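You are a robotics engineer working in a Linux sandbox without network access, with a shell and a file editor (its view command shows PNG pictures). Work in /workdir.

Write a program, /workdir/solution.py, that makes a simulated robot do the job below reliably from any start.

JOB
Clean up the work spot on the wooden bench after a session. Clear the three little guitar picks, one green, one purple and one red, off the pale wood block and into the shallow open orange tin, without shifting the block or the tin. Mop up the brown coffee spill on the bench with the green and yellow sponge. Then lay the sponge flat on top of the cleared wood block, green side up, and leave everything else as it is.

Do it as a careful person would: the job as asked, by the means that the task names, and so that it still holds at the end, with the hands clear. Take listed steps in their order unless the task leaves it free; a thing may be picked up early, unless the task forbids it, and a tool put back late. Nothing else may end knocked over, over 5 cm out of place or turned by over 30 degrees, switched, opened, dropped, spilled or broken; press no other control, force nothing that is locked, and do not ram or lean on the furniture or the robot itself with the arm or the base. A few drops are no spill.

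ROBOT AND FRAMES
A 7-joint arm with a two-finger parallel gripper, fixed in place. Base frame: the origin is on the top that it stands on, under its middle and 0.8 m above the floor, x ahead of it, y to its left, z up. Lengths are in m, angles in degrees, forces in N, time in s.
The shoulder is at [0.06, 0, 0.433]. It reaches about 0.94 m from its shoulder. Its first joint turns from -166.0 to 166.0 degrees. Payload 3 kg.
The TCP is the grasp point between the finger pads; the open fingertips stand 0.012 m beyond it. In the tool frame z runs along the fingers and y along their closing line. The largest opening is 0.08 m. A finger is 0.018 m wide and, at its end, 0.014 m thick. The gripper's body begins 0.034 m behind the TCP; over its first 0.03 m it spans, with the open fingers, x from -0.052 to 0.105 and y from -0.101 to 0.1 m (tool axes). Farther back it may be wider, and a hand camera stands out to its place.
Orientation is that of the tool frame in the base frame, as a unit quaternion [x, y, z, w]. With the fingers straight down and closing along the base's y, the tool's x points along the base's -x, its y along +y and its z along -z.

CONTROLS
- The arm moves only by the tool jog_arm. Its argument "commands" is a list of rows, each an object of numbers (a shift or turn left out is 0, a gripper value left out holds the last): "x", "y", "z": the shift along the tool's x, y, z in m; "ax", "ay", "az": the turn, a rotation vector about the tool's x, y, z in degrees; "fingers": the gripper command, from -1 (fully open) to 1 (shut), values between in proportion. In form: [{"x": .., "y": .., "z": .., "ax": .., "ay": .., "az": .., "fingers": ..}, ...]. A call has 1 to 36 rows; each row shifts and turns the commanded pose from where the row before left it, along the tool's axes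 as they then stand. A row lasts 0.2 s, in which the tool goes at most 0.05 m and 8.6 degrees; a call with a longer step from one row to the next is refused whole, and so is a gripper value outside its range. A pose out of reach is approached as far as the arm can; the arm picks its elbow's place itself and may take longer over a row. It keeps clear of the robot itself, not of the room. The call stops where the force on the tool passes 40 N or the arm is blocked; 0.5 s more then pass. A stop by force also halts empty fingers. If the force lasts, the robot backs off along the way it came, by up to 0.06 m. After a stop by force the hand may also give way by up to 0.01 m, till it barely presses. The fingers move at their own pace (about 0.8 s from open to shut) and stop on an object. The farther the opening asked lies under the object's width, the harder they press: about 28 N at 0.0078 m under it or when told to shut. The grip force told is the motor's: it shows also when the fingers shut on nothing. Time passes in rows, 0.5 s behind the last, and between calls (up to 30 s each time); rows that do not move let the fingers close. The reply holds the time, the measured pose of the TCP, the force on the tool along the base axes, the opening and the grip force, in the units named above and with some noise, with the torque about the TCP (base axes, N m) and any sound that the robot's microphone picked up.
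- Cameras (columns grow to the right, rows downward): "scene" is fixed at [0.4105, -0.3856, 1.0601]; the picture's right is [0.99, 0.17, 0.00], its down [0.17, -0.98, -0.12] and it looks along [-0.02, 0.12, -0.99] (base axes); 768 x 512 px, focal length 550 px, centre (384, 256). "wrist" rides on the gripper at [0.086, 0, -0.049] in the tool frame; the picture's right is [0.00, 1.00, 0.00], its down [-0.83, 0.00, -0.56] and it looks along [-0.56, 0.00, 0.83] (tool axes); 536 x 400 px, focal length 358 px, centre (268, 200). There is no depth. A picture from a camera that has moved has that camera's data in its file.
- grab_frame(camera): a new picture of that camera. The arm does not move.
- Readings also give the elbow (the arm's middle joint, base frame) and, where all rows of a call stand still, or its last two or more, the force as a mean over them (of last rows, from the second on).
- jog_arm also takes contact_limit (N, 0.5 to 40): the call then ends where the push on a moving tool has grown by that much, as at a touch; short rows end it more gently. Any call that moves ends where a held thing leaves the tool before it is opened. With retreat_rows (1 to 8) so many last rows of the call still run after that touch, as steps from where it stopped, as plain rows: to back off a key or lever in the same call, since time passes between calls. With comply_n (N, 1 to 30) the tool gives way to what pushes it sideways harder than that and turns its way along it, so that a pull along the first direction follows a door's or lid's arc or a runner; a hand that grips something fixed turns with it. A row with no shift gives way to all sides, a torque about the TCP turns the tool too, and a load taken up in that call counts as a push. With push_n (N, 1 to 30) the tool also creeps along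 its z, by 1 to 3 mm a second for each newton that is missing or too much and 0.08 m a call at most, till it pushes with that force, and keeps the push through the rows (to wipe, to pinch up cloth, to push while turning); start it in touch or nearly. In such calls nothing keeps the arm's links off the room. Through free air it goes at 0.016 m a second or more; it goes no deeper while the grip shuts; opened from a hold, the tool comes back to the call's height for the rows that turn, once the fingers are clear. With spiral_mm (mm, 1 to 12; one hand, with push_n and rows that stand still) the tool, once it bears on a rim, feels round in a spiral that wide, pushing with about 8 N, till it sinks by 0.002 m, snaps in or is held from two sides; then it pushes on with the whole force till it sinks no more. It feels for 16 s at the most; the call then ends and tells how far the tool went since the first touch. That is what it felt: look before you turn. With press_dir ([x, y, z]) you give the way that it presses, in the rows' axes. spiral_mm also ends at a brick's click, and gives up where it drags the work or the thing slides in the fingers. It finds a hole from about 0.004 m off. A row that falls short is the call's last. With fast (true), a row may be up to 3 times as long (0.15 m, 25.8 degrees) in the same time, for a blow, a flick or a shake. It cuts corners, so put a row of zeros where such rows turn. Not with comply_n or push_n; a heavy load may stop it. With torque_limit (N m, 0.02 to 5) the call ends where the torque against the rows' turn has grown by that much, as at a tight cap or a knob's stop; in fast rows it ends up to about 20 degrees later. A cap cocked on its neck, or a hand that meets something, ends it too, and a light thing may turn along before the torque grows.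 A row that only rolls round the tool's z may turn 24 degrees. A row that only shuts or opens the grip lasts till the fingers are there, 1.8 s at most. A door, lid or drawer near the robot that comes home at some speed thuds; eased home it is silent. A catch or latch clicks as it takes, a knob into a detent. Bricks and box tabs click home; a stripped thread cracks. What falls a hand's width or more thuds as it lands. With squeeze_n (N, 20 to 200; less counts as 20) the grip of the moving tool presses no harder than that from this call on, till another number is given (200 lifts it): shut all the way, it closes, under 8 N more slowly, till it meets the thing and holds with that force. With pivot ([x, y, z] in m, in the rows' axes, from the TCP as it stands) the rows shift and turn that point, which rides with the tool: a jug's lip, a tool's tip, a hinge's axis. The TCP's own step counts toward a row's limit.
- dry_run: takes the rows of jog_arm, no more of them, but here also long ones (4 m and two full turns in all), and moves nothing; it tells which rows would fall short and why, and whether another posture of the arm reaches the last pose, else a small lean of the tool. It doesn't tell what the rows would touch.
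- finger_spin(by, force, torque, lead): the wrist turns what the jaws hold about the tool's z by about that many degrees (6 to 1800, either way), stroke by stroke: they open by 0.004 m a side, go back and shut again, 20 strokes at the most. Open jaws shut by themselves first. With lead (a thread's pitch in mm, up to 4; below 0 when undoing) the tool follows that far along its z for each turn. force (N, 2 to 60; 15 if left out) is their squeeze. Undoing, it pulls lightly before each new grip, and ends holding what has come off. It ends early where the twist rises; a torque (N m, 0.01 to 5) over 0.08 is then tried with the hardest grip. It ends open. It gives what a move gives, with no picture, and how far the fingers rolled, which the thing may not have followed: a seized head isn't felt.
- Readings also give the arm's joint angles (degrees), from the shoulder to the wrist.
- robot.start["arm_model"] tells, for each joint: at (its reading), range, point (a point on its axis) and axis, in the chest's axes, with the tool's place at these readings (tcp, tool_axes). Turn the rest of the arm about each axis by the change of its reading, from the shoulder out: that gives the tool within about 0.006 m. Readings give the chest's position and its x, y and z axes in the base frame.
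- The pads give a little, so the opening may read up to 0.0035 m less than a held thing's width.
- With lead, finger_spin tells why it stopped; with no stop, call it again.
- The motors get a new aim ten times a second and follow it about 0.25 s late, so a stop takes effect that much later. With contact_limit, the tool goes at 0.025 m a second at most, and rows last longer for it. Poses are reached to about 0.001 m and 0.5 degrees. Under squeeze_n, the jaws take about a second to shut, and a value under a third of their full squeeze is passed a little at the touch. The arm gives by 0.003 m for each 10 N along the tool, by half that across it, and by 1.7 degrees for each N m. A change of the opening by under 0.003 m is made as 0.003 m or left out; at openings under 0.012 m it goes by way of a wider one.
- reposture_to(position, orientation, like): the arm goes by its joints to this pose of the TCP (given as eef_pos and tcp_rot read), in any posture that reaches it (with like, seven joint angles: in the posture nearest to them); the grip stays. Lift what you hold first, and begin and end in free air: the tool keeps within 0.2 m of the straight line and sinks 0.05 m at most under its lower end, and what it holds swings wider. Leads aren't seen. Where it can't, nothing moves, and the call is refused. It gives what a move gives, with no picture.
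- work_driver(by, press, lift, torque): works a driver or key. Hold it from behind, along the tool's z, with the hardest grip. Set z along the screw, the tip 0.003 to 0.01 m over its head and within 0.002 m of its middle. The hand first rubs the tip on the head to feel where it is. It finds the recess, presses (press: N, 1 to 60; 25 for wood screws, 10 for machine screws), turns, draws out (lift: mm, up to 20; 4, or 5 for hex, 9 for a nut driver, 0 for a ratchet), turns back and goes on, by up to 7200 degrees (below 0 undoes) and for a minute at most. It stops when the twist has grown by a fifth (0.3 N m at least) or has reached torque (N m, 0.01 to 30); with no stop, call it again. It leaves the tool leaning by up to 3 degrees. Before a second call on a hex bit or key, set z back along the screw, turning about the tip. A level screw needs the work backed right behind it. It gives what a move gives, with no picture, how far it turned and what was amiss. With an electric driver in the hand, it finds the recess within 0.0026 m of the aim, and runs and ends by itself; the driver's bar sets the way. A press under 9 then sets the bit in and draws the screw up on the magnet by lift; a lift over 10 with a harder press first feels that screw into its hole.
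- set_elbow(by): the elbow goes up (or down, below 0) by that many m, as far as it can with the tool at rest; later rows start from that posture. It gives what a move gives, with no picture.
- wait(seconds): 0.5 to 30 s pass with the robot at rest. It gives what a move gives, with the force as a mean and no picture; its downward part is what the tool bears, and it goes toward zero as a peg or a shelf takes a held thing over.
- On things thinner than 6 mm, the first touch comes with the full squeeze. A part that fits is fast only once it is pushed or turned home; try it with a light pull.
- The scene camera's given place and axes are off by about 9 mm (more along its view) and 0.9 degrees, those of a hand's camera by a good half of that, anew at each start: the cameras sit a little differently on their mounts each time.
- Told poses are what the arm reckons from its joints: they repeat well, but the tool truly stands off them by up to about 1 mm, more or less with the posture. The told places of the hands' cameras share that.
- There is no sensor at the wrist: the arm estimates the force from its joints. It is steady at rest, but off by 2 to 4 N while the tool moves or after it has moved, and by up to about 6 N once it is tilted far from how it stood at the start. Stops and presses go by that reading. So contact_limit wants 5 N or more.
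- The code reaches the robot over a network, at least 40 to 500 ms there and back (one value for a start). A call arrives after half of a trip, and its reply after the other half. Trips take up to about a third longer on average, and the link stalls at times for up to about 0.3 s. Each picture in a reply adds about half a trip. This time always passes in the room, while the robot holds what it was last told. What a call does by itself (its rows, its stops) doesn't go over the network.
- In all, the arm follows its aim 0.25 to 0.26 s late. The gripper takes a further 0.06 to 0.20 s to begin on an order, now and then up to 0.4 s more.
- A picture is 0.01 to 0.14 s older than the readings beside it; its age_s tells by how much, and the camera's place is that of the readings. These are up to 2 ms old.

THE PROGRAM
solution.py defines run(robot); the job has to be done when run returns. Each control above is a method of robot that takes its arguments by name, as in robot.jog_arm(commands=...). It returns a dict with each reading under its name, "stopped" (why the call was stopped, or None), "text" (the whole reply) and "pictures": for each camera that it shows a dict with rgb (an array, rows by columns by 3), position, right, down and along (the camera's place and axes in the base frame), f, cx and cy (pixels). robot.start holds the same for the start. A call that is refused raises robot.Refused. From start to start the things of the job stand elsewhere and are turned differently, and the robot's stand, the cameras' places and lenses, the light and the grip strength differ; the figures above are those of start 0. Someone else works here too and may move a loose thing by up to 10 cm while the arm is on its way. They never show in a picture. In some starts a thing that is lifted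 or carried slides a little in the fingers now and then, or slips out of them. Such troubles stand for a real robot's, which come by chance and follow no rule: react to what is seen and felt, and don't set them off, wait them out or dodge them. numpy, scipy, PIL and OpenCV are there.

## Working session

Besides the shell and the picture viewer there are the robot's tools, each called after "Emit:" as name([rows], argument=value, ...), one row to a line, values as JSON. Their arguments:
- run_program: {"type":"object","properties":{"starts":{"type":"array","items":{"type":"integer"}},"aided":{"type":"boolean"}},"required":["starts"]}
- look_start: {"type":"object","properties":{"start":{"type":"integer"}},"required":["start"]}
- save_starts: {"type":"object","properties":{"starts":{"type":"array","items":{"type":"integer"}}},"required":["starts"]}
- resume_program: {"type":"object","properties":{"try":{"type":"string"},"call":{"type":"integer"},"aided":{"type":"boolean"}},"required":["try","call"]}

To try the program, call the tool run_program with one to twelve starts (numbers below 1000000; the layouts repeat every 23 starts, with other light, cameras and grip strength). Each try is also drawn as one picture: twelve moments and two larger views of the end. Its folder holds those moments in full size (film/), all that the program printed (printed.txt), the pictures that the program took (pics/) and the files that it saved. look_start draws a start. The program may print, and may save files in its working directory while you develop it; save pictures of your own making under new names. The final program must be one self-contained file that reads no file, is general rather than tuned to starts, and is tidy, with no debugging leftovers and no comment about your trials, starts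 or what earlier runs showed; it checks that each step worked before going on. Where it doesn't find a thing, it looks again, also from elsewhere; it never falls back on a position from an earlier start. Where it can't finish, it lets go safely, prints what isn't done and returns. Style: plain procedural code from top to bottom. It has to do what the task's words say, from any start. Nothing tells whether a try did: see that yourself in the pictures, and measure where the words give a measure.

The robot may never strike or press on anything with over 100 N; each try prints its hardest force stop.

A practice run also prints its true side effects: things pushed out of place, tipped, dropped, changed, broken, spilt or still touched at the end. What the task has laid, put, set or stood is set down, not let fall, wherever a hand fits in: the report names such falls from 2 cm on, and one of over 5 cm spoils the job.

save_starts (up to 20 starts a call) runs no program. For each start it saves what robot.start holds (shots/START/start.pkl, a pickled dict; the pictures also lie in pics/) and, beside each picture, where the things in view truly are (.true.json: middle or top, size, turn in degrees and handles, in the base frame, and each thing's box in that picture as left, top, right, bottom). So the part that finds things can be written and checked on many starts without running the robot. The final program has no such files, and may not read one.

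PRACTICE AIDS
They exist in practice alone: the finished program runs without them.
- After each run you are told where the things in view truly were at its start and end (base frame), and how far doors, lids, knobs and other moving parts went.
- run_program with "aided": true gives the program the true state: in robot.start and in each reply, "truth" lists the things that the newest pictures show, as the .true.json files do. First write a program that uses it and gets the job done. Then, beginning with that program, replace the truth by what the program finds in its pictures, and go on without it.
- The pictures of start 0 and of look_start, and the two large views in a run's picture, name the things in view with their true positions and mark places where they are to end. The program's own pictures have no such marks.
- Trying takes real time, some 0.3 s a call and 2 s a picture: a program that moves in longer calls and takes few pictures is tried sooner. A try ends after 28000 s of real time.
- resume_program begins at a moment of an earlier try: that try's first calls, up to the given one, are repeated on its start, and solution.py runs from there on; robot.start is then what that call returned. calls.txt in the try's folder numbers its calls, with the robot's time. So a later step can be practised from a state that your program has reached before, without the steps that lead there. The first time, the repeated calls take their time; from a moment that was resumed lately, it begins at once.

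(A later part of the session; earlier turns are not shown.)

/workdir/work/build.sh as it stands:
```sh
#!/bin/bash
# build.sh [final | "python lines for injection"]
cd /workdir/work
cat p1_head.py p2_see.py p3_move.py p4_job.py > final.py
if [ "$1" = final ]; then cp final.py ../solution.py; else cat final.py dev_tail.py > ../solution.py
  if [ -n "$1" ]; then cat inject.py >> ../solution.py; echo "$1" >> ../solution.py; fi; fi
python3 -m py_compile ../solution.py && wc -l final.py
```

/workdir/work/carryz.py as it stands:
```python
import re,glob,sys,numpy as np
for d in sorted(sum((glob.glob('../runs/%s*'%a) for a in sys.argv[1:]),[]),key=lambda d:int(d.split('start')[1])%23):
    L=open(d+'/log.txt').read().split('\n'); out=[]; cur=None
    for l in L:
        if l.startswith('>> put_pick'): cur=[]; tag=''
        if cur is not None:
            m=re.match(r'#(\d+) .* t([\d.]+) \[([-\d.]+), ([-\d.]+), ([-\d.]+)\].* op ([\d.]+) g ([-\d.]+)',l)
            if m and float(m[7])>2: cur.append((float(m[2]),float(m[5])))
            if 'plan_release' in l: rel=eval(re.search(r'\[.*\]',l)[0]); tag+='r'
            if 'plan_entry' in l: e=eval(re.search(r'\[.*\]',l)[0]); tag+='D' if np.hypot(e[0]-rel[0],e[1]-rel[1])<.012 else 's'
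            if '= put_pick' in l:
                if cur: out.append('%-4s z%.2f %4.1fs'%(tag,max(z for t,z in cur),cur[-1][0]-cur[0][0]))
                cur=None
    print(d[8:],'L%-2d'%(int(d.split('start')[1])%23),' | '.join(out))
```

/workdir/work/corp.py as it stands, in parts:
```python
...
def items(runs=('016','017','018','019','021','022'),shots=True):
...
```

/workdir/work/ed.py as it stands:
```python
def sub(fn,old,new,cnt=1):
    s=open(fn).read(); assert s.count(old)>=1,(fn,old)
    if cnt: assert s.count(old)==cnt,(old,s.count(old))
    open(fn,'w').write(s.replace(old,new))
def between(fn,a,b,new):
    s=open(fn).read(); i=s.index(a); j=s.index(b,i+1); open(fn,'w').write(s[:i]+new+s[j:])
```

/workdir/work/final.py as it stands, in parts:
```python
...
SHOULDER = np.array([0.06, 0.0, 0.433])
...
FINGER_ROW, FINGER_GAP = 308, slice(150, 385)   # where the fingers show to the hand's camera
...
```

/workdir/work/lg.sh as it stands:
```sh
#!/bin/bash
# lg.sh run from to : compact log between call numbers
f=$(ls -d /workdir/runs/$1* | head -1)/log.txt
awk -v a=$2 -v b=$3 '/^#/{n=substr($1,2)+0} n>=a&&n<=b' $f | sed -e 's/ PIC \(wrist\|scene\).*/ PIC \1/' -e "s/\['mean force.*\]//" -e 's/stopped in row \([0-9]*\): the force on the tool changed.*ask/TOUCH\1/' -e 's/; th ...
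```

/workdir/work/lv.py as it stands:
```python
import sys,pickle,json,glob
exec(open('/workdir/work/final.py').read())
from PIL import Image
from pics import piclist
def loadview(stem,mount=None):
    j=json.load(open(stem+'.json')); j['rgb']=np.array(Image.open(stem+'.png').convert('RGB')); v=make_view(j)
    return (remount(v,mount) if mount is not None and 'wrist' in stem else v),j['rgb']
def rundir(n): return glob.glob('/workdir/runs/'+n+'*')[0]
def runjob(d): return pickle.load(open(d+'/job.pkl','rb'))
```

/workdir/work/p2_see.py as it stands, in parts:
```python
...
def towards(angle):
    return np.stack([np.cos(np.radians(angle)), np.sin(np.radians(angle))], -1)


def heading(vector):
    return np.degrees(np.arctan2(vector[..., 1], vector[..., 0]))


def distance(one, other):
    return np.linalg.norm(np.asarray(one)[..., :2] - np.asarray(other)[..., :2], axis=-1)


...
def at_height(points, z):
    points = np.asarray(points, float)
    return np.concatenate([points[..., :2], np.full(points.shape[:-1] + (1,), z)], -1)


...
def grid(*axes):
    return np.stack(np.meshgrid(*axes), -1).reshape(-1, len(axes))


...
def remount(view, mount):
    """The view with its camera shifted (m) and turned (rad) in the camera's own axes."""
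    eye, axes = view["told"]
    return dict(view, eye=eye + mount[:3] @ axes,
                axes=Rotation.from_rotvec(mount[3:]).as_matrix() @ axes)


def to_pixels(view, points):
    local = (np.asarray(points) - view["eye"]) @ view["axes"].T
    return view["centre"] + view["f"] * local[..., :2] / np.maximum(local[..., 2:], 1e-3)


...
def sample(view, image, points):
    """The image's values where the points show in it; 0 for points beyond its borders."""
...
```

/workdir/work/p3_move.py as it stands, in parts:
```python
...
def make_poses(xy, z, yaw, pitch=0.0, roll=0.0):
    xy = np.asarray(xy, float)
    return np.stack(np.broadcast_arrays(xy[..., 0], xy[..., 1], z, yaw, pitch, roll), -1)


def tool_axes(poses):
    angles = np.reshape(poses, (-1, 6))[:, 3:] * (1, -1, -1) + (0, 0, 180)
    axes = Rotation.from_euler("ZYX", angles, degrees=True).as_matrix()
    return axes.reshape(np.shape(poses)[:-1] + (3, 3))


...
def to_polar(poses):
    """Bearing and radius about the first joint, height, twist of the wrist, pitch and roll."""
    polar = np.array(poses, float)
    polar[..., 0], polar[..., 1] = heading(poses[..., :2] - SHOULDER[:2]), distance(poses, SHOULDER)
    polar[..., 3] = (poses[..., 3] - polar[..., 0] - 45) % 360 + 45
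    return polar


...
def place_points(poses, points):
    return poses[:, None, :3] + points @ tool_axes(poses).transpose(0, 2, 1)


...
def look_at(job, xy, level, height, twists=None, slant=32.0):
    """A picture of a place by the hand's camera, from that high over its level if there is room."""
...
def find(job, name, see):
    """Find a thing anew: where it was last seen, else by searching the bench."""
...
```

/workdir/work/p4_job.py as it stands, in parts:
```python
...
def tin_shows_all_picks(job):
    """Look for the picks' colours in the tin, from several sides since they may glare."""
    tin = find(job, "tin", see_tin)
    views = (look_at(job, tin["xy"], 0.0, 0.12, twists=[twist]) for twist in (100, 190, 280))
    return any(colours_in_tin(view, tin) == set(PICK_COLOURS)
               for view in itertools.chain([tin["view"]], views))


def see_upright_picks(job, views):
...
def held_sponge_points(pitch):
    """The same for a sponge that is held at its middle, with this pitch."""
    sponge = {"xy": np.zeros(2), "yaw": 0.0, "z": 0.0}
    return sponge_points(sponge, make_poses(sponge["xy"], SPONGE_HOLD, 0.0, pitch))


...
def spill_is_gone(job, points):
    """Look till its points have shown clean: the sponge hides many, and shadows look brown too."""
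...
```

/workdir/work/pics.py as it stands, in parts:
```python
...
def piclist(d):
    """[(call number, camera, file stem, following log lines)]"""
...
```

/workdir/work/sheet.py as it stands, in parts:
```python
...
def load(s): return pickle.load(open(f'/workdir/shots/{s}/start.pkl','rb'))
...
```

View /workdir/work/o.png

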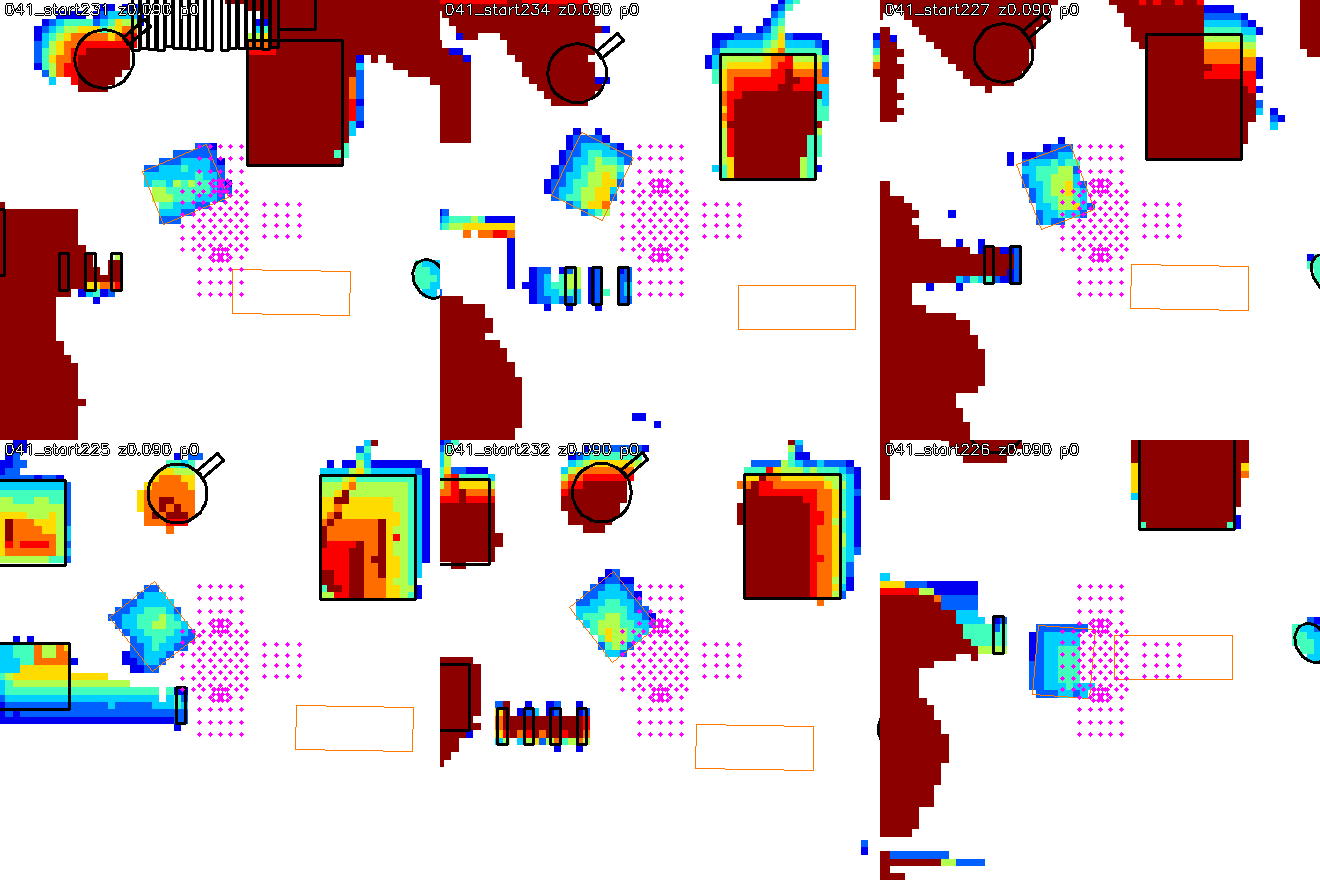

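```bash
cd /workdir/work; python3 - <<'E'
from ed import *
sub('p4_job.py','''    find(job, "tin", see_tin)
    for _ in range(16):
''','''    tin = find(job, "tin", see_tin)
    # Views from all round show how low the hand may go near the tin.
    for twist in (365, 275, 185, 95):
        look_at(job, tin["xy"], 0.0, 0.2, twists=[twist])
    for _ in range(16):
''')
E
./build.sh; cat > t_v1.py <<'E'
exec(open('lv.py').read())
def travel(job,goal): job['pose']=goal; job['n']+=1
def look(job,camera='wrist'):
    p=job['pose']; A=tool_axes(p); eye=p[:3]+A@np.array([.086,0,-.049])
    ax=np.array([A@np.array(v) for v in([0,1,0],[-.83,0,-.56],[-.56,0,.83])])
    v={'shown':np.ones((400,536),bool),'told':(eye,ax),'eye':eye,'axes':ax,'f':job['f'],'centre':np.array([268,200.])}
    held = place_points(p[None], job["held"]["points"] + (0.008, 0, 0))
    top = int(np.clip(to_pixels(v, held)[..., 1].min(), 80, FINGER_ROW)); v['shown'][top:]=False; job['top']=top
    return v
def see_clean(view,spill,points): return sample(view,view['shown'],at_height(points,0.))
def A(job,points):
    spill, clean = job["spill"], np.zeros(len(points), bool)
    for twists, slant in ((None, 9.0), (None, 20.0), ([280], 14.0), ([190], 14.0), ([100], 14.0)):
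        clean |= see_clean(look_at(job, spill["xy"], 0.0, 0.17, twists, slant), spill, points)
        if clean.mean() > 0.99: break
    return clean.mean()
def B(job,points,plan=((None, 9.0), (None, 17.0), ([280], 14.0), ([190], 14.0), ([100], 14.0),(None,14.),(None,14.))):
    spill, clean = job["spill"], np.zeros(len(points), bool)
    for twists, slant in plan:
        clean |= see_clean(look_at(job, points[~clean].mean(0), 0.0, 0.17, twists, slant), spill, points)
        if clean.mean() > 0.99: break
    return clean.mean()
def C(job,points):
    spill, clean = job["spill"], np.zeros(len(points), bool)
    for twists in (None,None,[270],None,[180],[90],None):
        left=points[~clean]; aim=left[np.argmin(distance(left,left.mean(0)))]
        clean |= see_clean(look_at(job, aim, 0.0, 0.17, twists, 13.0), spill, points)
        if clean.mean() > 0.99: break
    return clean.mean()
rng=np.random.default_rng(0)
for r in (.2,.23,.26,.3,.4,.6,.75,.85):
  row=[]
  for fn in (A,B,C):
    res=[]; rng=np.random.default_rng(0)
    for k in range(12):
        xy=SHOULDER[:2]+r*towards(rng.uniform(-60,20)); L=rng.uniform(.06,.1); pitch=(0,-12,15,25)[k%4]
        pts=grid(np.arange(-.05,.05,.004),np.arange(-.05,.05,.004)); pts=xy+pts[np.linalg.norm(pts,axis=1)<L/2]
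        job={'spill':{'xy':xy,'length':L},'block':None,'tin':None,'sponge':None,'heights':np.zeros(32000),'berth':2,'along_bench':None,'calibrated':True,'opening':.034,'n':0,'f':rng.uniform(330,400),
             'held':{'points':held_sponge_points(pitch)},'pose':make_poses(xy,.055,heading(xy-SHOULDER[:2])+rng.uniform(90,370))}
        res.append((fn(job,pts),job['n']))
    res=np.array(res); row.append('%s ok %2d/12 min %.2f looks %.1f'%(fn.__name__,(res[:,0]>.99).sum(),res[:,0].min(),res[:,1].mean()))
  print(r,' | '.join(row))
E
python3 t_v1.py
```

```text
1724 final.py
0.2 A ok 10/12 min 0.95 looks 2.5 | B ok 10/12 min 0.95 looks 2.8 | C ok 10/12 min 0.94 looks 3.9
0.23 A ok 11/12 min 0.97 looks 2.8 | B ok 12/12 min 1.00 looks 2.8 | C ok 12/12 min 0.99 looks 2.2
0.26 A ok 12/12 min 0.99 looks 2.3 | B ok 12/12 min 0.99 looks 2.4 | C ok 12/12 min 1.00 looks 2.5
0.3 A ok 12/12 min 1.00 looks 2.0 | B ok 12/12 min 1.00 looks 2.0 | C ok 12/12 min 1.00 looks 2.0
0.4 A ok 12/12 min 1.00 looks 2.0 | B ok 12/12 min 1.00 looks 2.0 | C ok 12/12 min 1.00 looks 1.9
0.6 A ok 12/12 min 1.00 looks 2.0 | B ok 12/12 min 1.00 looks 2.0 | C ok 12/12 min 1.00 looks 1.9
0.75 A ok 12/12 min 1.00 looks 2.0 | B ok 12/12 min 1.00 looks 2.0 | C ok 12/12 min 1.00 looks 1.9
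0.85 A ok 12/12 min 1.00 looks 2.4 | B ok 12/12 min 1.00 looks 2.3 | C ok 12/12 min 0.99 looks 2.1
```

```bash
cd /workdir/work; cat > t_v2.py <<'E'
exec(open('t_v1.py').read().split('rng=np')[0])
d=rundir('041_start234'); job=runjob(d); f=json.load(open(piclist(d)[3][2]+'.json'))['f']; print(f,job['mount'])
job.update(f=f,n=0,opening=.034,sponge=None,held={'points':held_sponge_points(-12)})
def Dd(job,points):
    spill, clean = job["spill"], np.zeros(len(points), bool)
    for twists, slant in ((None, 9.0), (None, 17.0), ([280], 14.0), ([190], 14.0), ([100], 14.0)):
        clean |= see_clean(look_at(job, points[~clean].mean(0), 0.0, 0.17, twists, slant), spill, points)
        print('   ',to_polar(job['pose']).round(2),job['top'],clean.mean().round(3))
        if clean.mean() > 0.99: break
    return clean.mean()
for fn in (A,B,C,Dd):
    job['pose']=np.array([0.3042,-0.0521,0.0537,-30,-12,0]); job['n']=0
    print(fn.__name__,fn(job,job['stain']),job['n'])
E
python3 t_v2.py
```

```text
358.1 [-0.00345272  0.00748529  0.00757795 -0.00528997 -0.00444384  0.00029481]
A 1.0 3
B 0.9975062344139651 2
C 1.0 2
    [-9.3600e+00  3.1000e-01  1.7000e-01  1.9244e+02  0.0000e+00  0.0000e+00] 141 0.519
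    [-8.6900e+00  3.1000e-01  1.7000e-01  2.6521e+02  0.0000e+00  0.0000e+00] 141 0.998
Dd 0.9975062344139651 2
```

```bash
cd /workdir/work; python3 - <<'E'
from ed import *
sub('t_v1.py',"    held = place_points","    v=remount(v,job['mount'])\n    held = place_points")
sub('t_v1.py',"'n':0,","'n':0,'mount':rng.normal(0,1,6)*([.004]*3+[.008]*3),")
sub('t_v1.py',"range(12)","range(24)"); sub('t_v1.py',"/12 min","/24 min")
sub('t_v1.py',"for fn in (A,B,C)","for fn in (A,B,C,E)")
sub('t_v1.py',"rng=np.random.default_rng(0)\nfor r",'''def E(job,points):
    spill, clean = job["spill"], np.zeros(len(points), bool)
    for twists in (None,None,[270],[180],[90],None,None):
        left=points[~clean]; aim=left[np.argmax(distance(left,spill['xy']))]*.5+left.mean(0)*.5
        clean |= see_clean(look_at(job, aim, 0.0, 0.17, twists, 11.0), spill, points)
        if clean.mean() > 0.99: break
    return clean.mean()
rng=np.random.default_rng(0)
for r''')
sub('t_v2.py',"(A,B,C,Dd)","(A,B,C,E,Dd)")
E
python3 t_v2.py; python3 t_v1.py
```

```text
358.1 [-0.00345272  0.00748529  0.00757795 -0.00528997 -0.00444384  0.00029481]
A 0.8753117206982544 5
B 1.0 6
C 1.0 4
E 0.9850374064837906 7
    [-9.3600e+00  3.1000e-01  1.7000e-01  1.9244e+02  0.0000e+00  0.0000e+00] 91 0.397
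    [-8.5700e+00  3.1000e-01  1.7000e-01  2.6531e+02  0.0000e+00  0.0000e+00] 91 0.818
    [-6.7000e-01  3.1000e-01  1.7000e-01  2.7222e+02  0.0000e+00  0.0000e+00] 91 0.965
    [-1.2910e+01  3.1000e-01  1.7000e-01  1.8886e+02  0.0000e+00  0.0000e+00] 91 0.965
    [-21.11   0.31   0.17 107.07   0.     0.  ] 91 0.985
Dd 0.9850374064837906 5
0.2 A ok 21/24 min 0.92 looks 2.5 | B ok 20/24 min 0.90 looks 2.9 | C ok 19/24 min 0.89 looks 3.5 | E ok 12/24 min 0.73 looks 4.8
0.23 A ok 24/24 min 0.99 looks 2.5 | B ok 24/24 min 1.00 looks 2.4 | C ok 24/24 min 0.99 looks 2.2 | E ok 20/24 min 0.81 looks 3.7
0.26 A ok 23/24 min 0.98 looks 2.5 | B ok 24/24 min 0.99 looks 2.3 | C ok 24/24 min 1.00 looks 2.4 | E ok 22/24 min 0.88 looks 4.2
0.3 A ok 24/24 min 1.00 looks 2.0 | B ok 24/24 min 1.00 looks 2.0 | C ok 24/24 min 0.99 looks 1.8 | E ok 24/24 min 0.99 looks 2.3
0.4 A ok 24/24 min 1.00 looks 2.0 | B ok 24/24 min 1.00 looks 2.0 | C ok 24/24 min 1.00 looks 1.9 | E ok 24/24 min 0.99 looks 2.2
0.6 A ok 24/24 min 1.00 looks 2.0 | B ok 24/24 min 1.00 looks 2.0 | C ok 24/24 min 1.00 looks 1.9 | E ok 24/24 min 0.99 looks 2.4
0.75 A ok 24/24 min 1.00 looks 2.0 | B ok 24/24 min 1.00 looks 2.0 | C ok 24/24 min 0.99 looks 1.9 | E ok 24/24 min 0.99 looks 2.3
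0.85 A ok 24/24 min 0.99 looks 2.3 | B ok 24/24 min 0.99 looks 2.2 | C ok 24/24 min 0.99 looks 2.0 | E ok 24/24 min 1.00 looks 3.0
```

```bash
cd /workdir/work; cat > t_v3.py <<'E'
exec(open('t_v1.py').read().split('rng=np')[0])
def mk(h,plan,near):
    def f(job,points):
        spill, clean = job["spill"], np.zeros(len(points), bool)
        for twists,slant in plan:
            left=points[~clean]; aim=left[np.argmin(distance(left,left.mean(0)))] if near else left.mean(0)
            clean |= see_clean(look_at(job, aim, 0.0, h, twists, slant), spill, points)
            if clean.mean() > 0.99: break
        return clean.mean()
    return f
P1=[(t,12.) for t in (None,None,[270],[180],[90],None,None)]
P2=[(None,9.),(None,15.),([270],12.),([90],12.),([180],12.),([270],12.),([90],12.)]
P3=[(None,9.),(None,15.),([280],12.),([190],12.),([100],12.),(None,12.),(None,12.)]
FN={'%s h%.2f %s'%(n,h,'near' if near else 'mean'):mk(h,P,near) for n,P in(('P1',P1),('P2',P2),('P3',P3)) for h in(.17,.22) for near in(0,1)}
for name,fn in FN.items():
  row=[]
  for r in (.2,.24,.4):
    res=[]; rng=np.random.default_rng(0)
    for k in range(24):
        xy=SHOULDER[:2]+r*towards(rng.uniform(-60,20)); L=rng.uniform(.07,.1); pitch=(0,-12,15,-12)[k%4]
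        pts=grid(np.arange(-.05,.05,.004),np.arange(-.05,.05,.004)); pts=xy+pts[np.linalg.norm(pts,axis=1)<L/2]
        job={'spill':{'xy':xy,'length':L},'block':None,'tin':None,'sponge':None,'heights':np.zeros(32000),'berth':2,'along_bench':None,'calibrated':True,'opening':.034,'n':0,'mount':rng.normal(0,1,6)*([.006]*3+[.008]*3),'f':rng.uniform(330,400),
             'held':{'points':held_sponge_points(pitch)},'pose':make_poses(xy,.055,heading(xy-SHOULDER[:2])+rng.uniform(90,370))}
        res.append((fn(job,pts),job['n']))
    res=np.array(res); row.append('ok %2d min %.2f looks %.1f'%((res[:,0]>.99).sum(),res[:,0].min(),res[:,1].mean()))
  print(name,' | '.join(row))
E
python3 t_v3.py
```

```text
P1 h0.17 mean ok 13 min 0.65 looks 4.7 | ok 24 min 0.99 looks 2.7 | ok 24 min 0.99 looks 2.3
P1 h0.17 near ok 15 min 0.68 looks 4.4 | ok 24 min 0.99 looks 2.8 | ok 24 min 1.00 looks 2.2
P1 h0.22 mean ok 24 min 0.99 looks 2.7 | ok 24 min 0.99 looks 2.1 | ok 24 min 0.99 looks 1.7
P1 h0.22 near ok 24 min 0.99 looks 2.8 | ok 24 min 1.00 looks 2.2 | ok 24 min 1.00 looks 1.8
P2 h0.17 mean ok 14 min 0.83 looks 4.2 | ok 24 min 0.99 looks 3.5 | ok 24 min 1.00 looks 2.0
P2 h0.17 near ok 14 min 0.83 looks 4.2 | ok 23 min 0.93 looks 3.3 | ok 24 min 1.00 looks 2.0
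P2 h0.22 mean ok 24 min 0.99 looks 2.1 | ok 24 min 1.00 looks 2.1 | ok 24 min 1.00 looks 2.0
P2 h0.22 near ok 24 min 1.00 looks 2.2 | ok 24 min 1.00 looks 2.1 | ok 24 min 1.00 looks 2.0
P3 h0.17 mean ok 17 min 0.83 looks 3.8 | ok 24 min 0.99 looks 3.5 | ok 24 min 1.00 looks 2.0
P3 h0.17 near ok 17 min 0.84 looks 3.8 | ok 24 min 0.99 looks 3.3 | ok 24 min 1.00 looks 2.0
P3 h0.22 mean ok 24 min 0.99 looks 2.0 | ok 24 min 1.00 looks 2.1 | ok 24 min 1.00 looks 2.0
P3 h0.22 near ok 24 min 1.00 looks 2.2 | ok 24 min 1.00 looks 2.1 | ok 24 min 1.00 looks 2.0
```

```bash
cd /workdir/work; python3 - <<'E'
from ed import *
sub('p4_job.py','''    for twists, slant in ((None, 9.0), (None, 20.0), ([280], 14.0), ([190], 14.0), ([100], 14.0)):
        clean |= see_clean(look_at(job, spill["xy"], 0.0, 0.17, twists, slant), spill, points)
''','''    for height, twists in ((0.17, None), (0.17, None), (0.22, None),
                           (0.22, [280]), (0.22, [190]), (0.22, [100])):
        view = look_at(job, points[~clean].mean(0), 0.0, height, twists, slant=11.0)
        clean |= see_clean(view, spill, points)
''')
s=open('t_v3.py').read()
s=s.replace("for name,fn in FN.items():","FN={'new':lambda job,p:float(spill_is_gone(job,p))}\nfor name,fn in FN.items():").replace("(.2,.24,.4)","(.2,.22,.24,.3,.4,.6,.85)")
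open('t_v4.py','w').write(s)
E
./build.sh; python3 t_v4.py
```

```text
1726 final.py
new ok 24 min 1.00 looks 3.0 | ok 23 min 0.00 looks 3.2 | ok 23 min 0.00 looks 3.0 | ok 24 min 1.00 looks 2.3 | ok 24 min 1.00 looks 2.2 | ok 24 min 1.00 looks 2.2 | ok 24 min 1.00 looks 3.0
```

Emit:
run_program(starts=[225,234,249,250,254,255])

```text
start 225: the program ran to its end; ended at 420 s after 294 calls; force stops 1, the hardest at 40 N; side effects: none; picture: runs/042_start225/film.png
truly, at the start (base frame, m): guitar pick middle [0.353, 0.143, 0.046], turned -140.0 degrees; orange pick tin middle [0.108, 0.269, 0.01], turned 39.0 degrees; guitar pick middle [0.382, 0.128, 0.046], turned 0.0 degrees; guitar pick middle [0.408, 0.127, 0.046], turned -109.0 degrees; sponge middle [0.61, 0.037, 0.016]; wood block middle [0.382, 0.13, 0.023], turned 0.0 degrees; egg shaker middle [0.572, 0.15, 0.02], turned 30.0 degrees; metronome tempo weight middle [0.662, 0.255, 0.14], slid to 0.04 (shut 0.0, open 0.075)
truly, at the end (base frame, m): guitar pick middle [0.11, 0.286, 0.006], turned -59.0 degrees; orange pick tin middle [0.108, 0.269, 0.01], turned 38.0 degrees; guitar pick middle [0.097, 0.286, 0.007], turned -149.0 degrees; sponge middle [0.384, 0.13, 0.061]; wood block middle [0.382, 0.13, 0.023], turned 0.0 degrees; backup drive copy key middle [0.365, 0.332, 0.053], slid to -0.0 (shut 0.0, open 0.002); backup drive erase key middle [0.435, 0.332, 0.053], slid to -0.0 (shut 0.0, open 0.002); egg shaker middle [0.572, 0.15, 0.02], turned 30.0 degrees; rechargeable cell middle [0.145, 0.161, 0.006], turned 0.0 degrees; backup drive middle [0.4, 0.39, 0.025], turned 0.0 degrees; metronome tempo weight middle [0.662, 0.255, 0.14], slid to 0.04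 (shut 0.0, open 0.075); metronome release switch middle [0.662, 0.229, 0.036], turned to -7.0 degrees (shut -7.0, open 7.0); metronome pendulum middle [0.662, 0.26, 0.047], turned to -0.0 degrees (shut -32.0, open 32.0); metronome middle [0.662, 0.293, 0.11], turned 0.0 degrees; mug middle [0.14, 0.45, 0.048], turned 40.0 degrees
truly, parts that move: metronome tempo weight slides from 0 (shut) to 75 (open) mm: 40 at the start, 40 to 40 on the way, 40 at the end; backup drive copy key slides from 0 (shut) to 2 (open) mm: -0 at the start, -0 to -0 on the way, -0 at the end; backup drive erase key slides from 0 (shut) to 2 (open) mm: -0 at the start, -0 to -0 on the way, -0 at the end; metronome release switch turns from -7 (shut) to 7 (open) degrees: -7 at the start, -7 to -7 on the way, -7 at the end; metronome pendulum turns from -32 (shut) to 32 (open) degrees: -0 at the start, -0 to -0 on the way, -0 at the end; cell charger refresh key slides from 0 (shut) to 2 (open) mm: -0 at the start, -0 to -0 on the way, -0 at the end; lead tester test key slides from 0 (shut) to 2 (open) mm: -0 at the start, -0 to -0 on the way, -0 at the end; cell tester test key slides from 0 (shut) to 2 (open) mm: -0 at the start, -0 to -0 on the way, -0 at the end
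All done.
t 419.6 cpu 33

start 234: the program ran to its end; ended at 324 s after 219 calls; force stops 0; side effects: none; picture: runs/042_start234/film.png
truly, at the start (base frame, m): guitar pick middle [0.463, 0.138, 0.046], turned 117.0 degrees; orange pick tin middle [0.21, 0.308, 0.01], turned 153.0 degrees; guitar pick middle [0.49, 0.128, 0.046], turned 0.0 degrees; guitar pick middle [0.427, 0.142, 0.046], turned -59.0 degrees; sponge middle [0.654, -0.057, 0.016]; wood block middle [0.49, 0.13, 0.023], turned 0.0 degrees; mug middle [0.19, 0.45, 0.048], turned 40.0 degrees; backup drive copy key middle [0.415, 0.332, 0.053], slid to -0.0 (shut 0.0, open 0.002); rechargeable cell middle [0.217, 0.16, 0.006], turned 0.0 degrees; rechargeable cell middle [0.181, 0.16, 0.006], turned 0.0 degrees; rechargeable cell middle [0.253, 0.16, 0.006], turned 0.0 degrees; rechargeable cell middle [0.145, 0.16, 0.006], turned 0.0 degrees; CD case middle [0.2, 0.533, 0.543], turned 0.0 degrees; CD case middle [0.233, 0.533, 0.543], turned 0.0 degrees; CD case middle [0.211, 0.536, 0.543], turned 0.0 degrees; CD case middle [0.178, 0.534, 0.543], turned 0.0 degrees
truly, at the end (base frame, m): sponge middle [0.489, 0.131, 0.061]; wood block middle [0.49, 0.131, 0.023], turned 0.0 degrees; backup drive erase key middle [0.485, 0.332, 0.053], slid to -0.0 (shut 0.0, open 0.002); backup drive copy key middle [0.415, 0.332, 0.053], slid to -0.0 (shut 0.0, open 0.002); egg shaker middle [0.68, 0.15, 0.02], turned 30.0 degrees; backup drive middle [0.45, 0.39, 0.025], turned 0.0 degrees; metronome tempo weight middle [0.77, 0.255, 0.14], slid to 0.04 (shut 0.0, open 0.075); metronome release switch middle [0.77, 0.229, 0.036], turned to -7.0 degrees (shut -7.0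, open 7.0); metronome pendulum middle [0.77, 0.26, 0.047], turned to -0.0 degrees (shut -32.0, open 32.0); metronome middle [0.77, 0.293, 0.11], turned 0.0 degrees; rechargeable cell middle [0.145, 0.16, 0.006], turned 0.0 degrees
truly, parts that move: backup drive copy key slides from 0 (shut) to 2 (open) mm: -0 at the start, -0 to -0 on the way, -0 at the end; backup drive erase key slides from 0 (shut) to 2 (open) mm: -0 at the start, -0 to -0 on the way, -0 at the end; metronome tempo weight slides from 0 (shut) to 75 (open) mm: 40 at the start, 40 to 40 on the way, 40 at the end; metronome release switch turns from -7 (shut) to 7 (open) degrees: -7 at the start, -7 to -7 on the way, -7 at the end; metronome pendulum turns from -32 (shut) to 32 (open) degrees: -0 at the start, -0 to -0 on the way, -0 at the end; cell charger refresh key slides from 0 (shut) to 2 (open) mm: -0 at the start, -0 to -0 on the way, -0 at the end; cell tester test key slides from 0 (shut) to 2 (open) mm: -0 at the start, -0 to -0 on the way, -0 at the end; metronome winding key turns from 0 (shut) to 360 (open) degrees: 0 at the start, 0 to 0 on the way, 0 at the end
All done.
t 324.0 cpu 31

start 249: the program ran to its end; ended at 260 s after 194 calls; force stops 0; side effects: none; picture: runs/042_start249/film.png
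truly, at the start (base frame, m): guitar pick middle [0.39, 0.123, 0.046], turned -107.0 degrees; orange pick tin middle [0.282, 0.124, 0.01], turned 175.0 degrees; guitar pick middle [0.43, 0.128, 0.046], turned 0.0 degrees; guitar pick middle [0.461, 0.118, 0.046], turned 173.0 degrees; sponge middle [0.712, 0.015, 0.016]; wood block middle [0.43, 0.13, 0.023], turned 0.0 degrees
truly, at the end (base frame, m): sponge middle [0.432, 0.129, 0.061]; wood block middle [0.431, 0.13, 0.023], turned 0.0 degrees; backup drive copy key middle [0.415, 0.332, 0.053], slid to -0.0 (shut 0.0, open 0.002); backup drive erase key middle [0.485, 0.332, 0.053], slid to -0.0 (shut 0.0, open 0.002); egg shaker middle [0.62, 0.15, 0.02], turned 30.0 degrees; backup drive middle [0.45, 0.39, 0.025], turned 0.0 degrees; metronome release switch middle [0.71, 0.229, 0.036], turned to -7.0 degrees (shut -7.0, open 7.0); metronome pendulum middle [0.71, 0.26, 0.047], turned to -0.0 degrees (shut -32.0, open 32.0); metronome middle [0.71, 0.293, 0.11], turned 0.0 degrees; mug middle [0.19, 0.45, 0.048], turned 40.0 degrees
truly, parts that move: backup drive copy key slides from 0 (shut) to 2 (open) mm: -0 at the start, -0 to -0 on the way, -0 at the end; backup drive erase key slides from 0 (shut) to 2 (open) mm: -0 at the start, -0 to -0 on the way, -0 at the end; metronome release switch turns from -7 (shut) to 7 (open) degrees: -7 at the start, -7 to -7 on the way, -7 at the end; metronome pendulum turns from -32 (shut) to 32 (open) degrees: -0 at the start, -0 to -0 on the way, -0 at the end; cell charger refresh key slides from 0 (shut) to 2 (open) mm: -0 at the start, -0 to -0 on the way, -0 at the end
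All done.
t 260.1 cpu 28

start 250: the program ran to its end; ended at 360 s after 202 calls; force stops 0; side effects: none; picture: runs/042_start250/film.png
truly, at the start (base frame, m): guitar pick middle [0.395, 0.124, 0.046], turned -94.0 degrees; orange pick tin middle [0.262, 0.267, 0.01], turned -159.0 degrees; guitar pick middle [0.443, 0.128, 0.046], turned 0.0 degrees; guitar pick middle [0.504, 0.141, 0.046], turned 151.0 degrees; sponge middle [0.417, -0.052, 0.016]; wood block middle [0.443, 0.13, 0.023], turned 0.0 degrees; egg shaker middle [0.633, 0.15, 0.02], turned 30.0 degrees; metronome tempo weight middle [0.723, 0.255, 0.14], slid to 0.04 (shut 0.0, open 0.075); metronome release switch middle [0.723, 0.229, 0.036], turned to -7.0 degrees (shut -7.0, open 7.0); metronome pendulum middle [0.723, 0.26, 0.047], turned to -0.0 degrees (shut -32.0, open 32.0); backup drive erase key middle [0.485, 0.332, 0.053], slid to -0.0 (shut 0.0, open 0.002)
truly, at the end (base frame, m): guitar pick middle [0.27, 0.273, 0.005], turned -47.0 degrees; orange pick tin middle [0.262, 0.267, 0.01], turned -159.0 degrees; guitar pick middle [0.253, 0.259, 0.006], turned 71.0 degrees; guitar pick middle [0.252, 0.287, 0.006], turned -137.0 degrees; sponge middle [0.443, 0.13, 0.061]; wood block middle [0.443, 0.13, 0.023], turned 0.0 degrees; backup drive copy key middle [0.415, 0.332, 0.053], slid to -0.0 (shut 0.0, open 0.002); backup drive erase key middle [0.485, 0.332, 0.053], slid to -0.0 (shut 0.0, open 0.002); egg shaker middle [0.633, 0.15, 0.02], turned 30.0 degrees; rechargeable cell middle [0.206, 0.161, 0.006], turned 0.0 degrees; rechargeable cell middle [0.17, 0.161, 0.006], turned 0.0 degrees; backup drive middle [0.45, 0.39, 0.025],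 turned 0.0 degrees; metronome release switch middle [0.723, 0.229, 0.036], turned to -7.0 degrees (shut -7.0, open 7.0); metronome pendulum middle [0.723, 0.26, 0.047], turned to -0.0 degrees (shut -32.0, open 32.0); metronome middle [0.723, 0.293, 0.11], turned 0.0 degrees
truly, parts that move: metronome tempo weight slides from 0 (shut) to 75 (open) mm: 40 at the start, 40 to 40 on the way, 40 at the end; metronome release switch turns from -7 (shut) to 7 (open) degrees: -7 at the start, -7 to -7 on the way, -7 at the end; metronome pendulum turns from -32 (shut) to 32 (open) degrees: -0 at the start, -0 to -0 on the way, -0 at the end; backup drive erase key slides from 0 (shut) to 2 (open) mm: -0 at the start, -0 to -0 on the way, -0 at the end; backup drive copy key slides from 0 (shut) to 2 (open) mm: -0 at the start, -0 to -0 on the way, -0 at the end; cell charger refresh key slides from 0 (shut) to 2 (open) mm: -0 at the start, -0 to -0 on the way, -0 at the end
All done.
t 359.9 cpu 30

start 254: the program ran to its end; ended at 334 s after 207 calls; force stops 1, the hardest at 40 N; side effects: none; picture: runs/042_start254/film.png
truly, at the start (base frame, m): guitar pick middle [0.387, 0.117, 0.046], turned -139.0 degrees; orange pick tin middle [0.3, 0.278, 0.01], turned 113.0 degrees; guitar pick middle [0.444, 0.128, 0.046], turned 0.0 degrees; guitar pick middle [0.488, 0.14, 0.046], turned -168.0 degrees; sponge middle [0.725, 0.025, 0.016]; wood block middle [0.444, 0.13, 0.023], turned 0.0 degrees
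truly, at the end (base frame, m): guitar pick middle [0.287, 0.274, 0.005], turned -89.0 degrees; orange pick tin middle [0.3, 0.278, 0.01], turned 113.0 degrees; guitar pick middle [0.285, 0.268, 0.006], turned 90.0 degrees; guitar pick middle [0.309, 0.283, 0.006], turned -89.0 degrees; sponge middle [0.444, 0.129, 0.061]; wood block middle [0.444, 0.13, 0.023], turned 0.0 degrees; backup drive copy key middle [0.415, 0.332, 0.053], slid to -0.0 (shut 0.0, open 0.002); backup drive erase key middle [0.485, 0.332, 0.053], slid to -0.0 (shut 0.0, open 0.002); egg shaker middle [0.634, 0.15, 0.02], turned 30.0 degrees; rechargeable cell middle [0.207, 0.16, 0.006], turned 0.0 degrees; rechargeable cell middle [0.171, 0.16, 0.006], turned 0.0 degrees; backup drive middle [0.45, 0.39, 0.025], turned 0.0 degrees; metronome tempo weight middle [0.724, 0.255, 0.14], slid to 0.04 (shut 0.0, open 0.075); rechargeable cell middle [0.135, 0.16, 0.006], turned 0.0 degrees; metronome release switch middle [0.724, 0.229, 0.036], turned to -7.0 degrees (shut -7.0, open 7.0); metronome pendulum middle [0.724, 0.26, 0.047], turned to -0.0 degrees (shut -32.0, open 32.0)
truly, parts that move: metronome tempo weight slides from 0 (shut) to 75 (open) mm: 40 at the start, 40 to 40 on the way, 40 at the end; backup drive erase key slides from 0 (shut) to 2 (open) mm: -0 at the start, -0 to -0 on the way, -0 at the end; backup drive copy key slides from 0 (shut) to 2 (open) mm: -0 at the start, -0 to -0 on the way, -0 at the end; metronome release switch turns from -7 (shut) to 7 (open) degrees: -7 at the start, -7 to -7 on the way, -7 at the end; metronome pendulum turns from -32 (shut) to 32 (open) degrees: -0 at the start, -0 to -0 on the way, -0 at the end; cell charger refresh key slides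 from 0 (shut) to 2 (open) mm: -0 at the start, -0 to -0 on the way, -0 at the end
All done.
t 333.8 cpu 28

start 255: the program ran to its end; ended at 373 s after 223 calls; force stops 0; side effects: none; picture: runs/042_start255/film.png
truly, at the start (base frame, m): guitar pick middle [0.667, 0.103, 0.046], turned -175.0 degrees; orange pick tin middle [0.508, 0.278, 0.01], turned -140.0 degrees; guitar pick middle [0.7, 0.099, 0.046], turned 0.0 degrees; guitar pick middle [0.738, 0.119, 0.046], turned 180.0 degrees; sponge middle [0.881, -0.01, 0.016]; wood block middle [0.7, 0.101, 0.023], turned 0.0 degrees; mug middle [0.49, 0.45, 0.048], turned 40.0 degrees; cell charger middle [0.27, 0.41, 0.015], turned 0.0 degrees; cell charger plug middle [0.34, 0.629, 0.15], turned 0.0 degrees; rechargeable cell middle [0.427, 0.131, 0.006], turned 0.0 degrees; rechargeable cell middle [0.463, 0.131, 0.006], turned 0.0 degrees; rechargeable cell middle [0.391, 0.131, 0.006], turned 0.0 degrees; cell tester test key middle [0.278, 0.155, 0.031], slid to -0.0 (shut 0.0, open 0.002); cell charger cord middle [0.312, 0.57, 0.033]; rechargeable cell middle [0.355, 0.131, 0.006], turned 0.0 degrees; cell tester middle [0.26, 0.171, 0.014], turned 0.0 degrees
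truly, at the end (base frame, m): guitar pick middle [0.523, 0.291, 0.005], turned -155.0 degrees; orange pick tin middle [0.508, 0.278, 0.01], turned -140.0 degrees; guitar pick middle [0.495, 0.3, 0.005], turned 63.0 degrees; guitar pick middle [0.509, 0.275, 0.005], turned -163.0 degrees; sponge middle [0.702, 0.1, 0.061]; wood block middle [0.702, 0.1, 0.023], turned 0.0 degrees; backup drive copy key middle [0.715, 0.332, 0.053], slid to -0.0 (shut 0.0, open 0.002); egg shaker middle [0.89, 0.121, 0.02], turned 30.0 degrees; backup drive erase key middle [0.785, 0.332, 0.053], slid to -0.0 (shut 0.0, open 0.002); backup drive middle [0.75, 0.39, 0.025], turned 0.0 degrees; metronome release switch middle [0.98, 0.2, 0.036], turned to -7.0 degrees (shut -7.0, open 7.0); metronome pendulum middle [0.98, 0.231, 0.047], turned to -0.0 degrees (shut -32.0, open 32.0); metronome middle [0.98, 0.264, 0.11], turned 0.0 degrees; rechargeable cell middle [0.355, 0.131, 0.006], turned 0.0 degrees; mug middle [0.49, 0.45, 0.048], turned 40.0 degrees
truly, parts that move: cell tester test key slides from 0 (shut) to 2 (open) mm: -0 at the start, -0 to -0 on the way, -0 at the end; backup drive copy key slides from 0 (shut) to 2 (open) mm: -0 at the start, -0 to -0 on the way, -0 at the end; backup drive erase key slides from 0 (shut) to 2 (open) mm: -0 at the start, -0 to -0 on the way, -0 at the end; metronome release switch turns from -7 (shut) to 7 (open) degrees: -7 at the start, -7 to -7 on the way, -7 at the end; metronome pendulum turns from -32 (shut) to 32 (open) degrees: -0 at the start, -0 to -0 on the way, -0 at the end; cell charger refresh key slides from 0 (shut) to 2 (open) mm: -0 at the start, -0 to -0 on the way, -0 at the end
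All done.
t 372.9 cpu 37
```

```bash
cd /workdir/work; python3 carryz.py 042; python3 summ.py 042; python3 slips2.py 042; grep -n "passed its limit" ../runs/042_*/log.txt | cut -c1-220; echo; grep -c "" /dev/null; for f in ../runs/0[2-4]*/log.txt; do grep -H "passed its limit" $f | cut -c9-150; done
```

```text
042_start254 L1  rs   z0.09  7.4s | rs   z0.11 10.4s | rs   z0.14 11.5s
042_start255 L2  rs   z0.09  7.8s | rs   z0.09  7.5s | rs   z0.09  9.1s
042_start234 L4  rs   z0.23  9.1s | rs   z0.23 14.1s | rs   z0.23 14.7s
042_start225 L18 rs   z0.28 19.8s | rs   z0.23  9.4s | rs   z0.28 15.2s
042_start249 L19 rs   z0.09  4.7s | rs   z0.20  9.0s | rs   z0.09  7.7s
042_start250 L20 rs   z0.11 10.0s | rs   z0.09 11.4s | rs   z0.09 10.1s
042_start225 (12.7) h P h P h P notin@186 G shift@200 shift@201 W BLOCKED@211 BLOCKED@212 BLOCKED@213 c.76/.94 c.82/.94 c.98/.00 c.98/.00 c.00/.00 c.00/.00 D G shift@256 W c.92/.92 c.00/.00 B (13.1) D wz0.020
042_start234 (12.4) h P h P h P notin@159 G W c.58/.58 c.71/.71 c.76/.76 B (9.2) D wz0.020
042_start249 (11.6) h P h P h P notin@138 G W c.59/.59 c.75/.75 c.00/.00 B (13.5) D wz0.019
042_start250 (12.2) h P h P h P notin@150 G W c.43/.43 c.73/.73 c.00/.00 B (13.1) D wz0.021
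042_start254 (13.1) h P h P h P notin@146 G shift@158 W c.53/.53 c.71/.71 c.00/.00 B (12.7) D wz0.018
042_start255 (10.7) h P h P h P h P notin@162 SHIFT G G W c.84/.84 c.82/.82 B (12.8) D wz0.021
6 runs; carry s/pick 14.8; share of carry high over tin 0.01
../runs/042_start225/log.txt:100:#71 jog_ 1  t96.1 [0.4124, 0.1258, 0.057] y139 p0 F [0.5, -1.5, 0.2] op 0.0238 g 11.2 q [20, 33, 0, 153, 0, -5, 61] stopped in row 1: the force on the tool passed its limit at 40 N (the  
../runs/042_start254/log.txt:96:#67 jog_ 1  t104.0 [0.3914, 0.1126, 0.0569] y108 p0 F [-0.2, 1.0, 1.4] op 0.0236 g 10.0 q [18, 32, 1, 156, 1, -9, 89] stopped in row 1: the force on the tool passed its limit at 40 N (the 

0
022_start112/log.txt:#108 jog_ 1  t147.4 [0.3999, 0.1232, 0.0584] y199 p-0 F [-0.4, -0.9, 3.8] op 0.0245 g 0.1 q [20, 32, 0, 155, 1, -7, 0] st
033_start1056/log.txt:#68 jog_ 1  t88.6 [0.4892, 0.1224, 0.057] y16 p-0 F [0.4, 2.2, -0.3] op 0.0236 g 10.0 q [14, 36, 0, 141, -5, 4, -176] st
033_start1137/log.txt:#44 jog_ 1  t62.2 [0.3778, 0.1174, 0.0585] y-68 p-0 F [-0.6, 0.0, 5.6] op 0.0261 g 0.2 q [20, 32, -1, 158, -2, -10, -90]
041_start225/log.txt:#82 jog_ 1  t115.9 [0.3552, 0.139, 0.0588] y-27 p0 F [-0.6, -1.1, 2.5] op 0.0273 g 0.0 q [26, 32, -2, 160, -5, -12, -124]
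042_start225/log.txt:#71 jog_ 1  t96.1 [0.4124, 0.1258, 0.057] y139 p0 F [0.5, -1.5, 0.2] op 0.0238 g 11.2 q [20, 33, 0, 153, 0, -5, 61] stopp
042_start254/log.txt:#67 jog_ 1  t104.0 [0.3914, 0.1126, 0.0569] y108 p0 F [-0.2, 1.0, 1.4] op 0.0236 g 10.0 q [18, 32, 1, 156, 1, -9, 89] sto
```

```bash
cd /workdir/work; ./lg.sh 042_start225 196 246 200 | grep -v "repo 0" | head -70; grep "^#211 " ../runs/042_start225/log.txt | cut -c100-600; grep "^#21[0-3] \|^21[0-3] " ../runs/042_start225/calls.txt | cut -c1-400
```

```text
#197 2  t265.2 [0.6105,0.039,0.0947] y206 p-12 F [-0.4,-2.0,0.0] op 0.0796 g 0.0 q [-4,37,7,129,4,2,-28]   
#198 PIC wrist
  = see_sponge  -> {xy:[0.6091,0.0371],yaw:25.09,z:0,mf:0.6499}
#199 15  cont t269.2 [0.6106,0.0393,0.0232] y205 p-12 F [0.0,1.2,-0.8] op 0.0796 g 0.1 q [-4,49,7,124,3,-4,-28]   
#200 1  t270.7 [0.6102,0.0385,0.0243] y205 p-12 F [0.6,1.1,1.1] op 0.0328 g 15.4 q [-4,49,7,124,3,-4,-28] stopped in row 1: the held thing left the tool
  = grasp_sponge  -> None
#201 2  t271.6 [0.6102,0.0383,0.0595] y205 p-13 F [0.6,-0.8,-1.2] op 0.0355 g 8.6 q [-5,43,8,127,3,-2,-28] stopped in row 2: the held thing left the tool
#202 1  t272.9 [0.61,0.0382,0.0592] y205 p-12 F [0.5,-0.8,-1.4] op 0.0347 g 9.4 q [-5,43,8,127,3,-1,-28]   
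  = take_sponge  -> None
  = plan_wipe [arr(299,2),-12] -> [arr(13,6),2.098]
>> wipe
#203 3  t274.7 [0.6097,0.038,0.1738] y205 p-0 F [0.3,-0.7,-1.5] op 0.0347 g 9.0 q [4,26,0,126,0,28,-21]   
#209 4  t284.3 [0.2747,-0.0494,0.0547] y-0 p-12 F [0.7,0.3,-0.2] op 0.0347 g 8.8 q [-4,31,-11,169,-20,-8,-174]   
#210 11  cont t287.2 [0.2746,-0.05,0.0241] y0 p-12 F [1.2,-1.1,1.6] op 0.0351 g 8.8 q [-4,39,-11,165,-20,-14,-174] TOUCH11  
#211 33  push pres t289.3 [0.2446,-0.0303,0.0226] y0 p-12 F [-0.5,-0.7,2.2] op 0.0351 g 9.1 q [2,42,-12,169,-18,-19,-171] stopped in row 8: the arm was blocked (arm near the robot's body); the  
#212 35  push pres t291.7 [0.2493,-0.0275,0.0221] y0 p-12 F [-1.5,-0.6,2.6] op 0.0351 g 9.0 q [2,42,-12,168,-19,-19,-170] stopped in row 9: the arm was blocked (arm near the robot's body); the  
#213 35  push pres t294.1 [0.2494,-0.0273,0.022] y-0 p-12 F [0.1,-1.4,3.2] op 0.0351 g 9.1 q [3,42,-12,168,-20,-19,-168] stopped in row 9: the arm was blocked (arm near the robot's body); the  
#214 2  t295.1 [0.2713,-0.0305,0.0563] y-0 p-12 F [-0.4,-0.2,-2.5] op 0.0347 g 8.6 q [0,31,-12,170,-23,-9,-168]   
  = wipe  -> True
#215 4  t296.6 [0.3686,-0.0452,0.1697] y0 p-0 F [0.5,-1.1,-1.5] op 0.0347 g 7.9 q [-30,2,20,171,-6,8,-184]   
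#219 PIC wrist
  = see_stain  -> 0 clean 0.76 shown 0.94
#221 PIC wrist
  = see_stain  -> 0 clean 0.82 shown 0.94
#222 2  t304.0 [0.3767,-0.0122,0.2204] y269 p0 F [0.6,-1.4,-2.2] op 0.0347 g 8.8 q [-2,-11,0,171,0,20,-91]   
#224 PIC wrist
  = see_stain  -> 0 clean 0.98 shown 1.00
#226 PIC wrist
  = see_stain  -> 0 clean 0.98 shown 1.00
#230 PIC wrist
  = see_stain  -> 0 clean 0.00 shown 0.00
#231 1  t312.4 [0.354,-0.1223,0.2206] y166 p0 F [1.1,0.7,0.8] op 0.0347 g 8.4 q [-26,-11,4,171,1,20,-9]   
#235 PIC wrist
  = see_stain  -> 0 clean 0.00 shown 0.00
>> set_sponge_down
#245 5  t332.4 [0.2738,-0.0499,0.0545] y0 p-12 F [1.1,0.4,-0.9] op 0.0347 g 8.3 q [-5,31,-9,170,-13,-8,-180]   
#246 12  cont t335.1 [0.2748,-0.0496,0.0253] y0 p-12 F [0.1,-1.1,0.3] op 0.0351 g 8.9 q [-4,39,-9,166,-13,-12,-179] TOUCH10  
1 q [2, 42, -12, 169, -18, -19, -171] stopped in row 8: the arm was blocked (arm near the robot's body); the  
210 287.2 s jog_arm
211 289.3 s jog_arm
212 291.7 s jog_arm
213 294.1 s jog_arm
```

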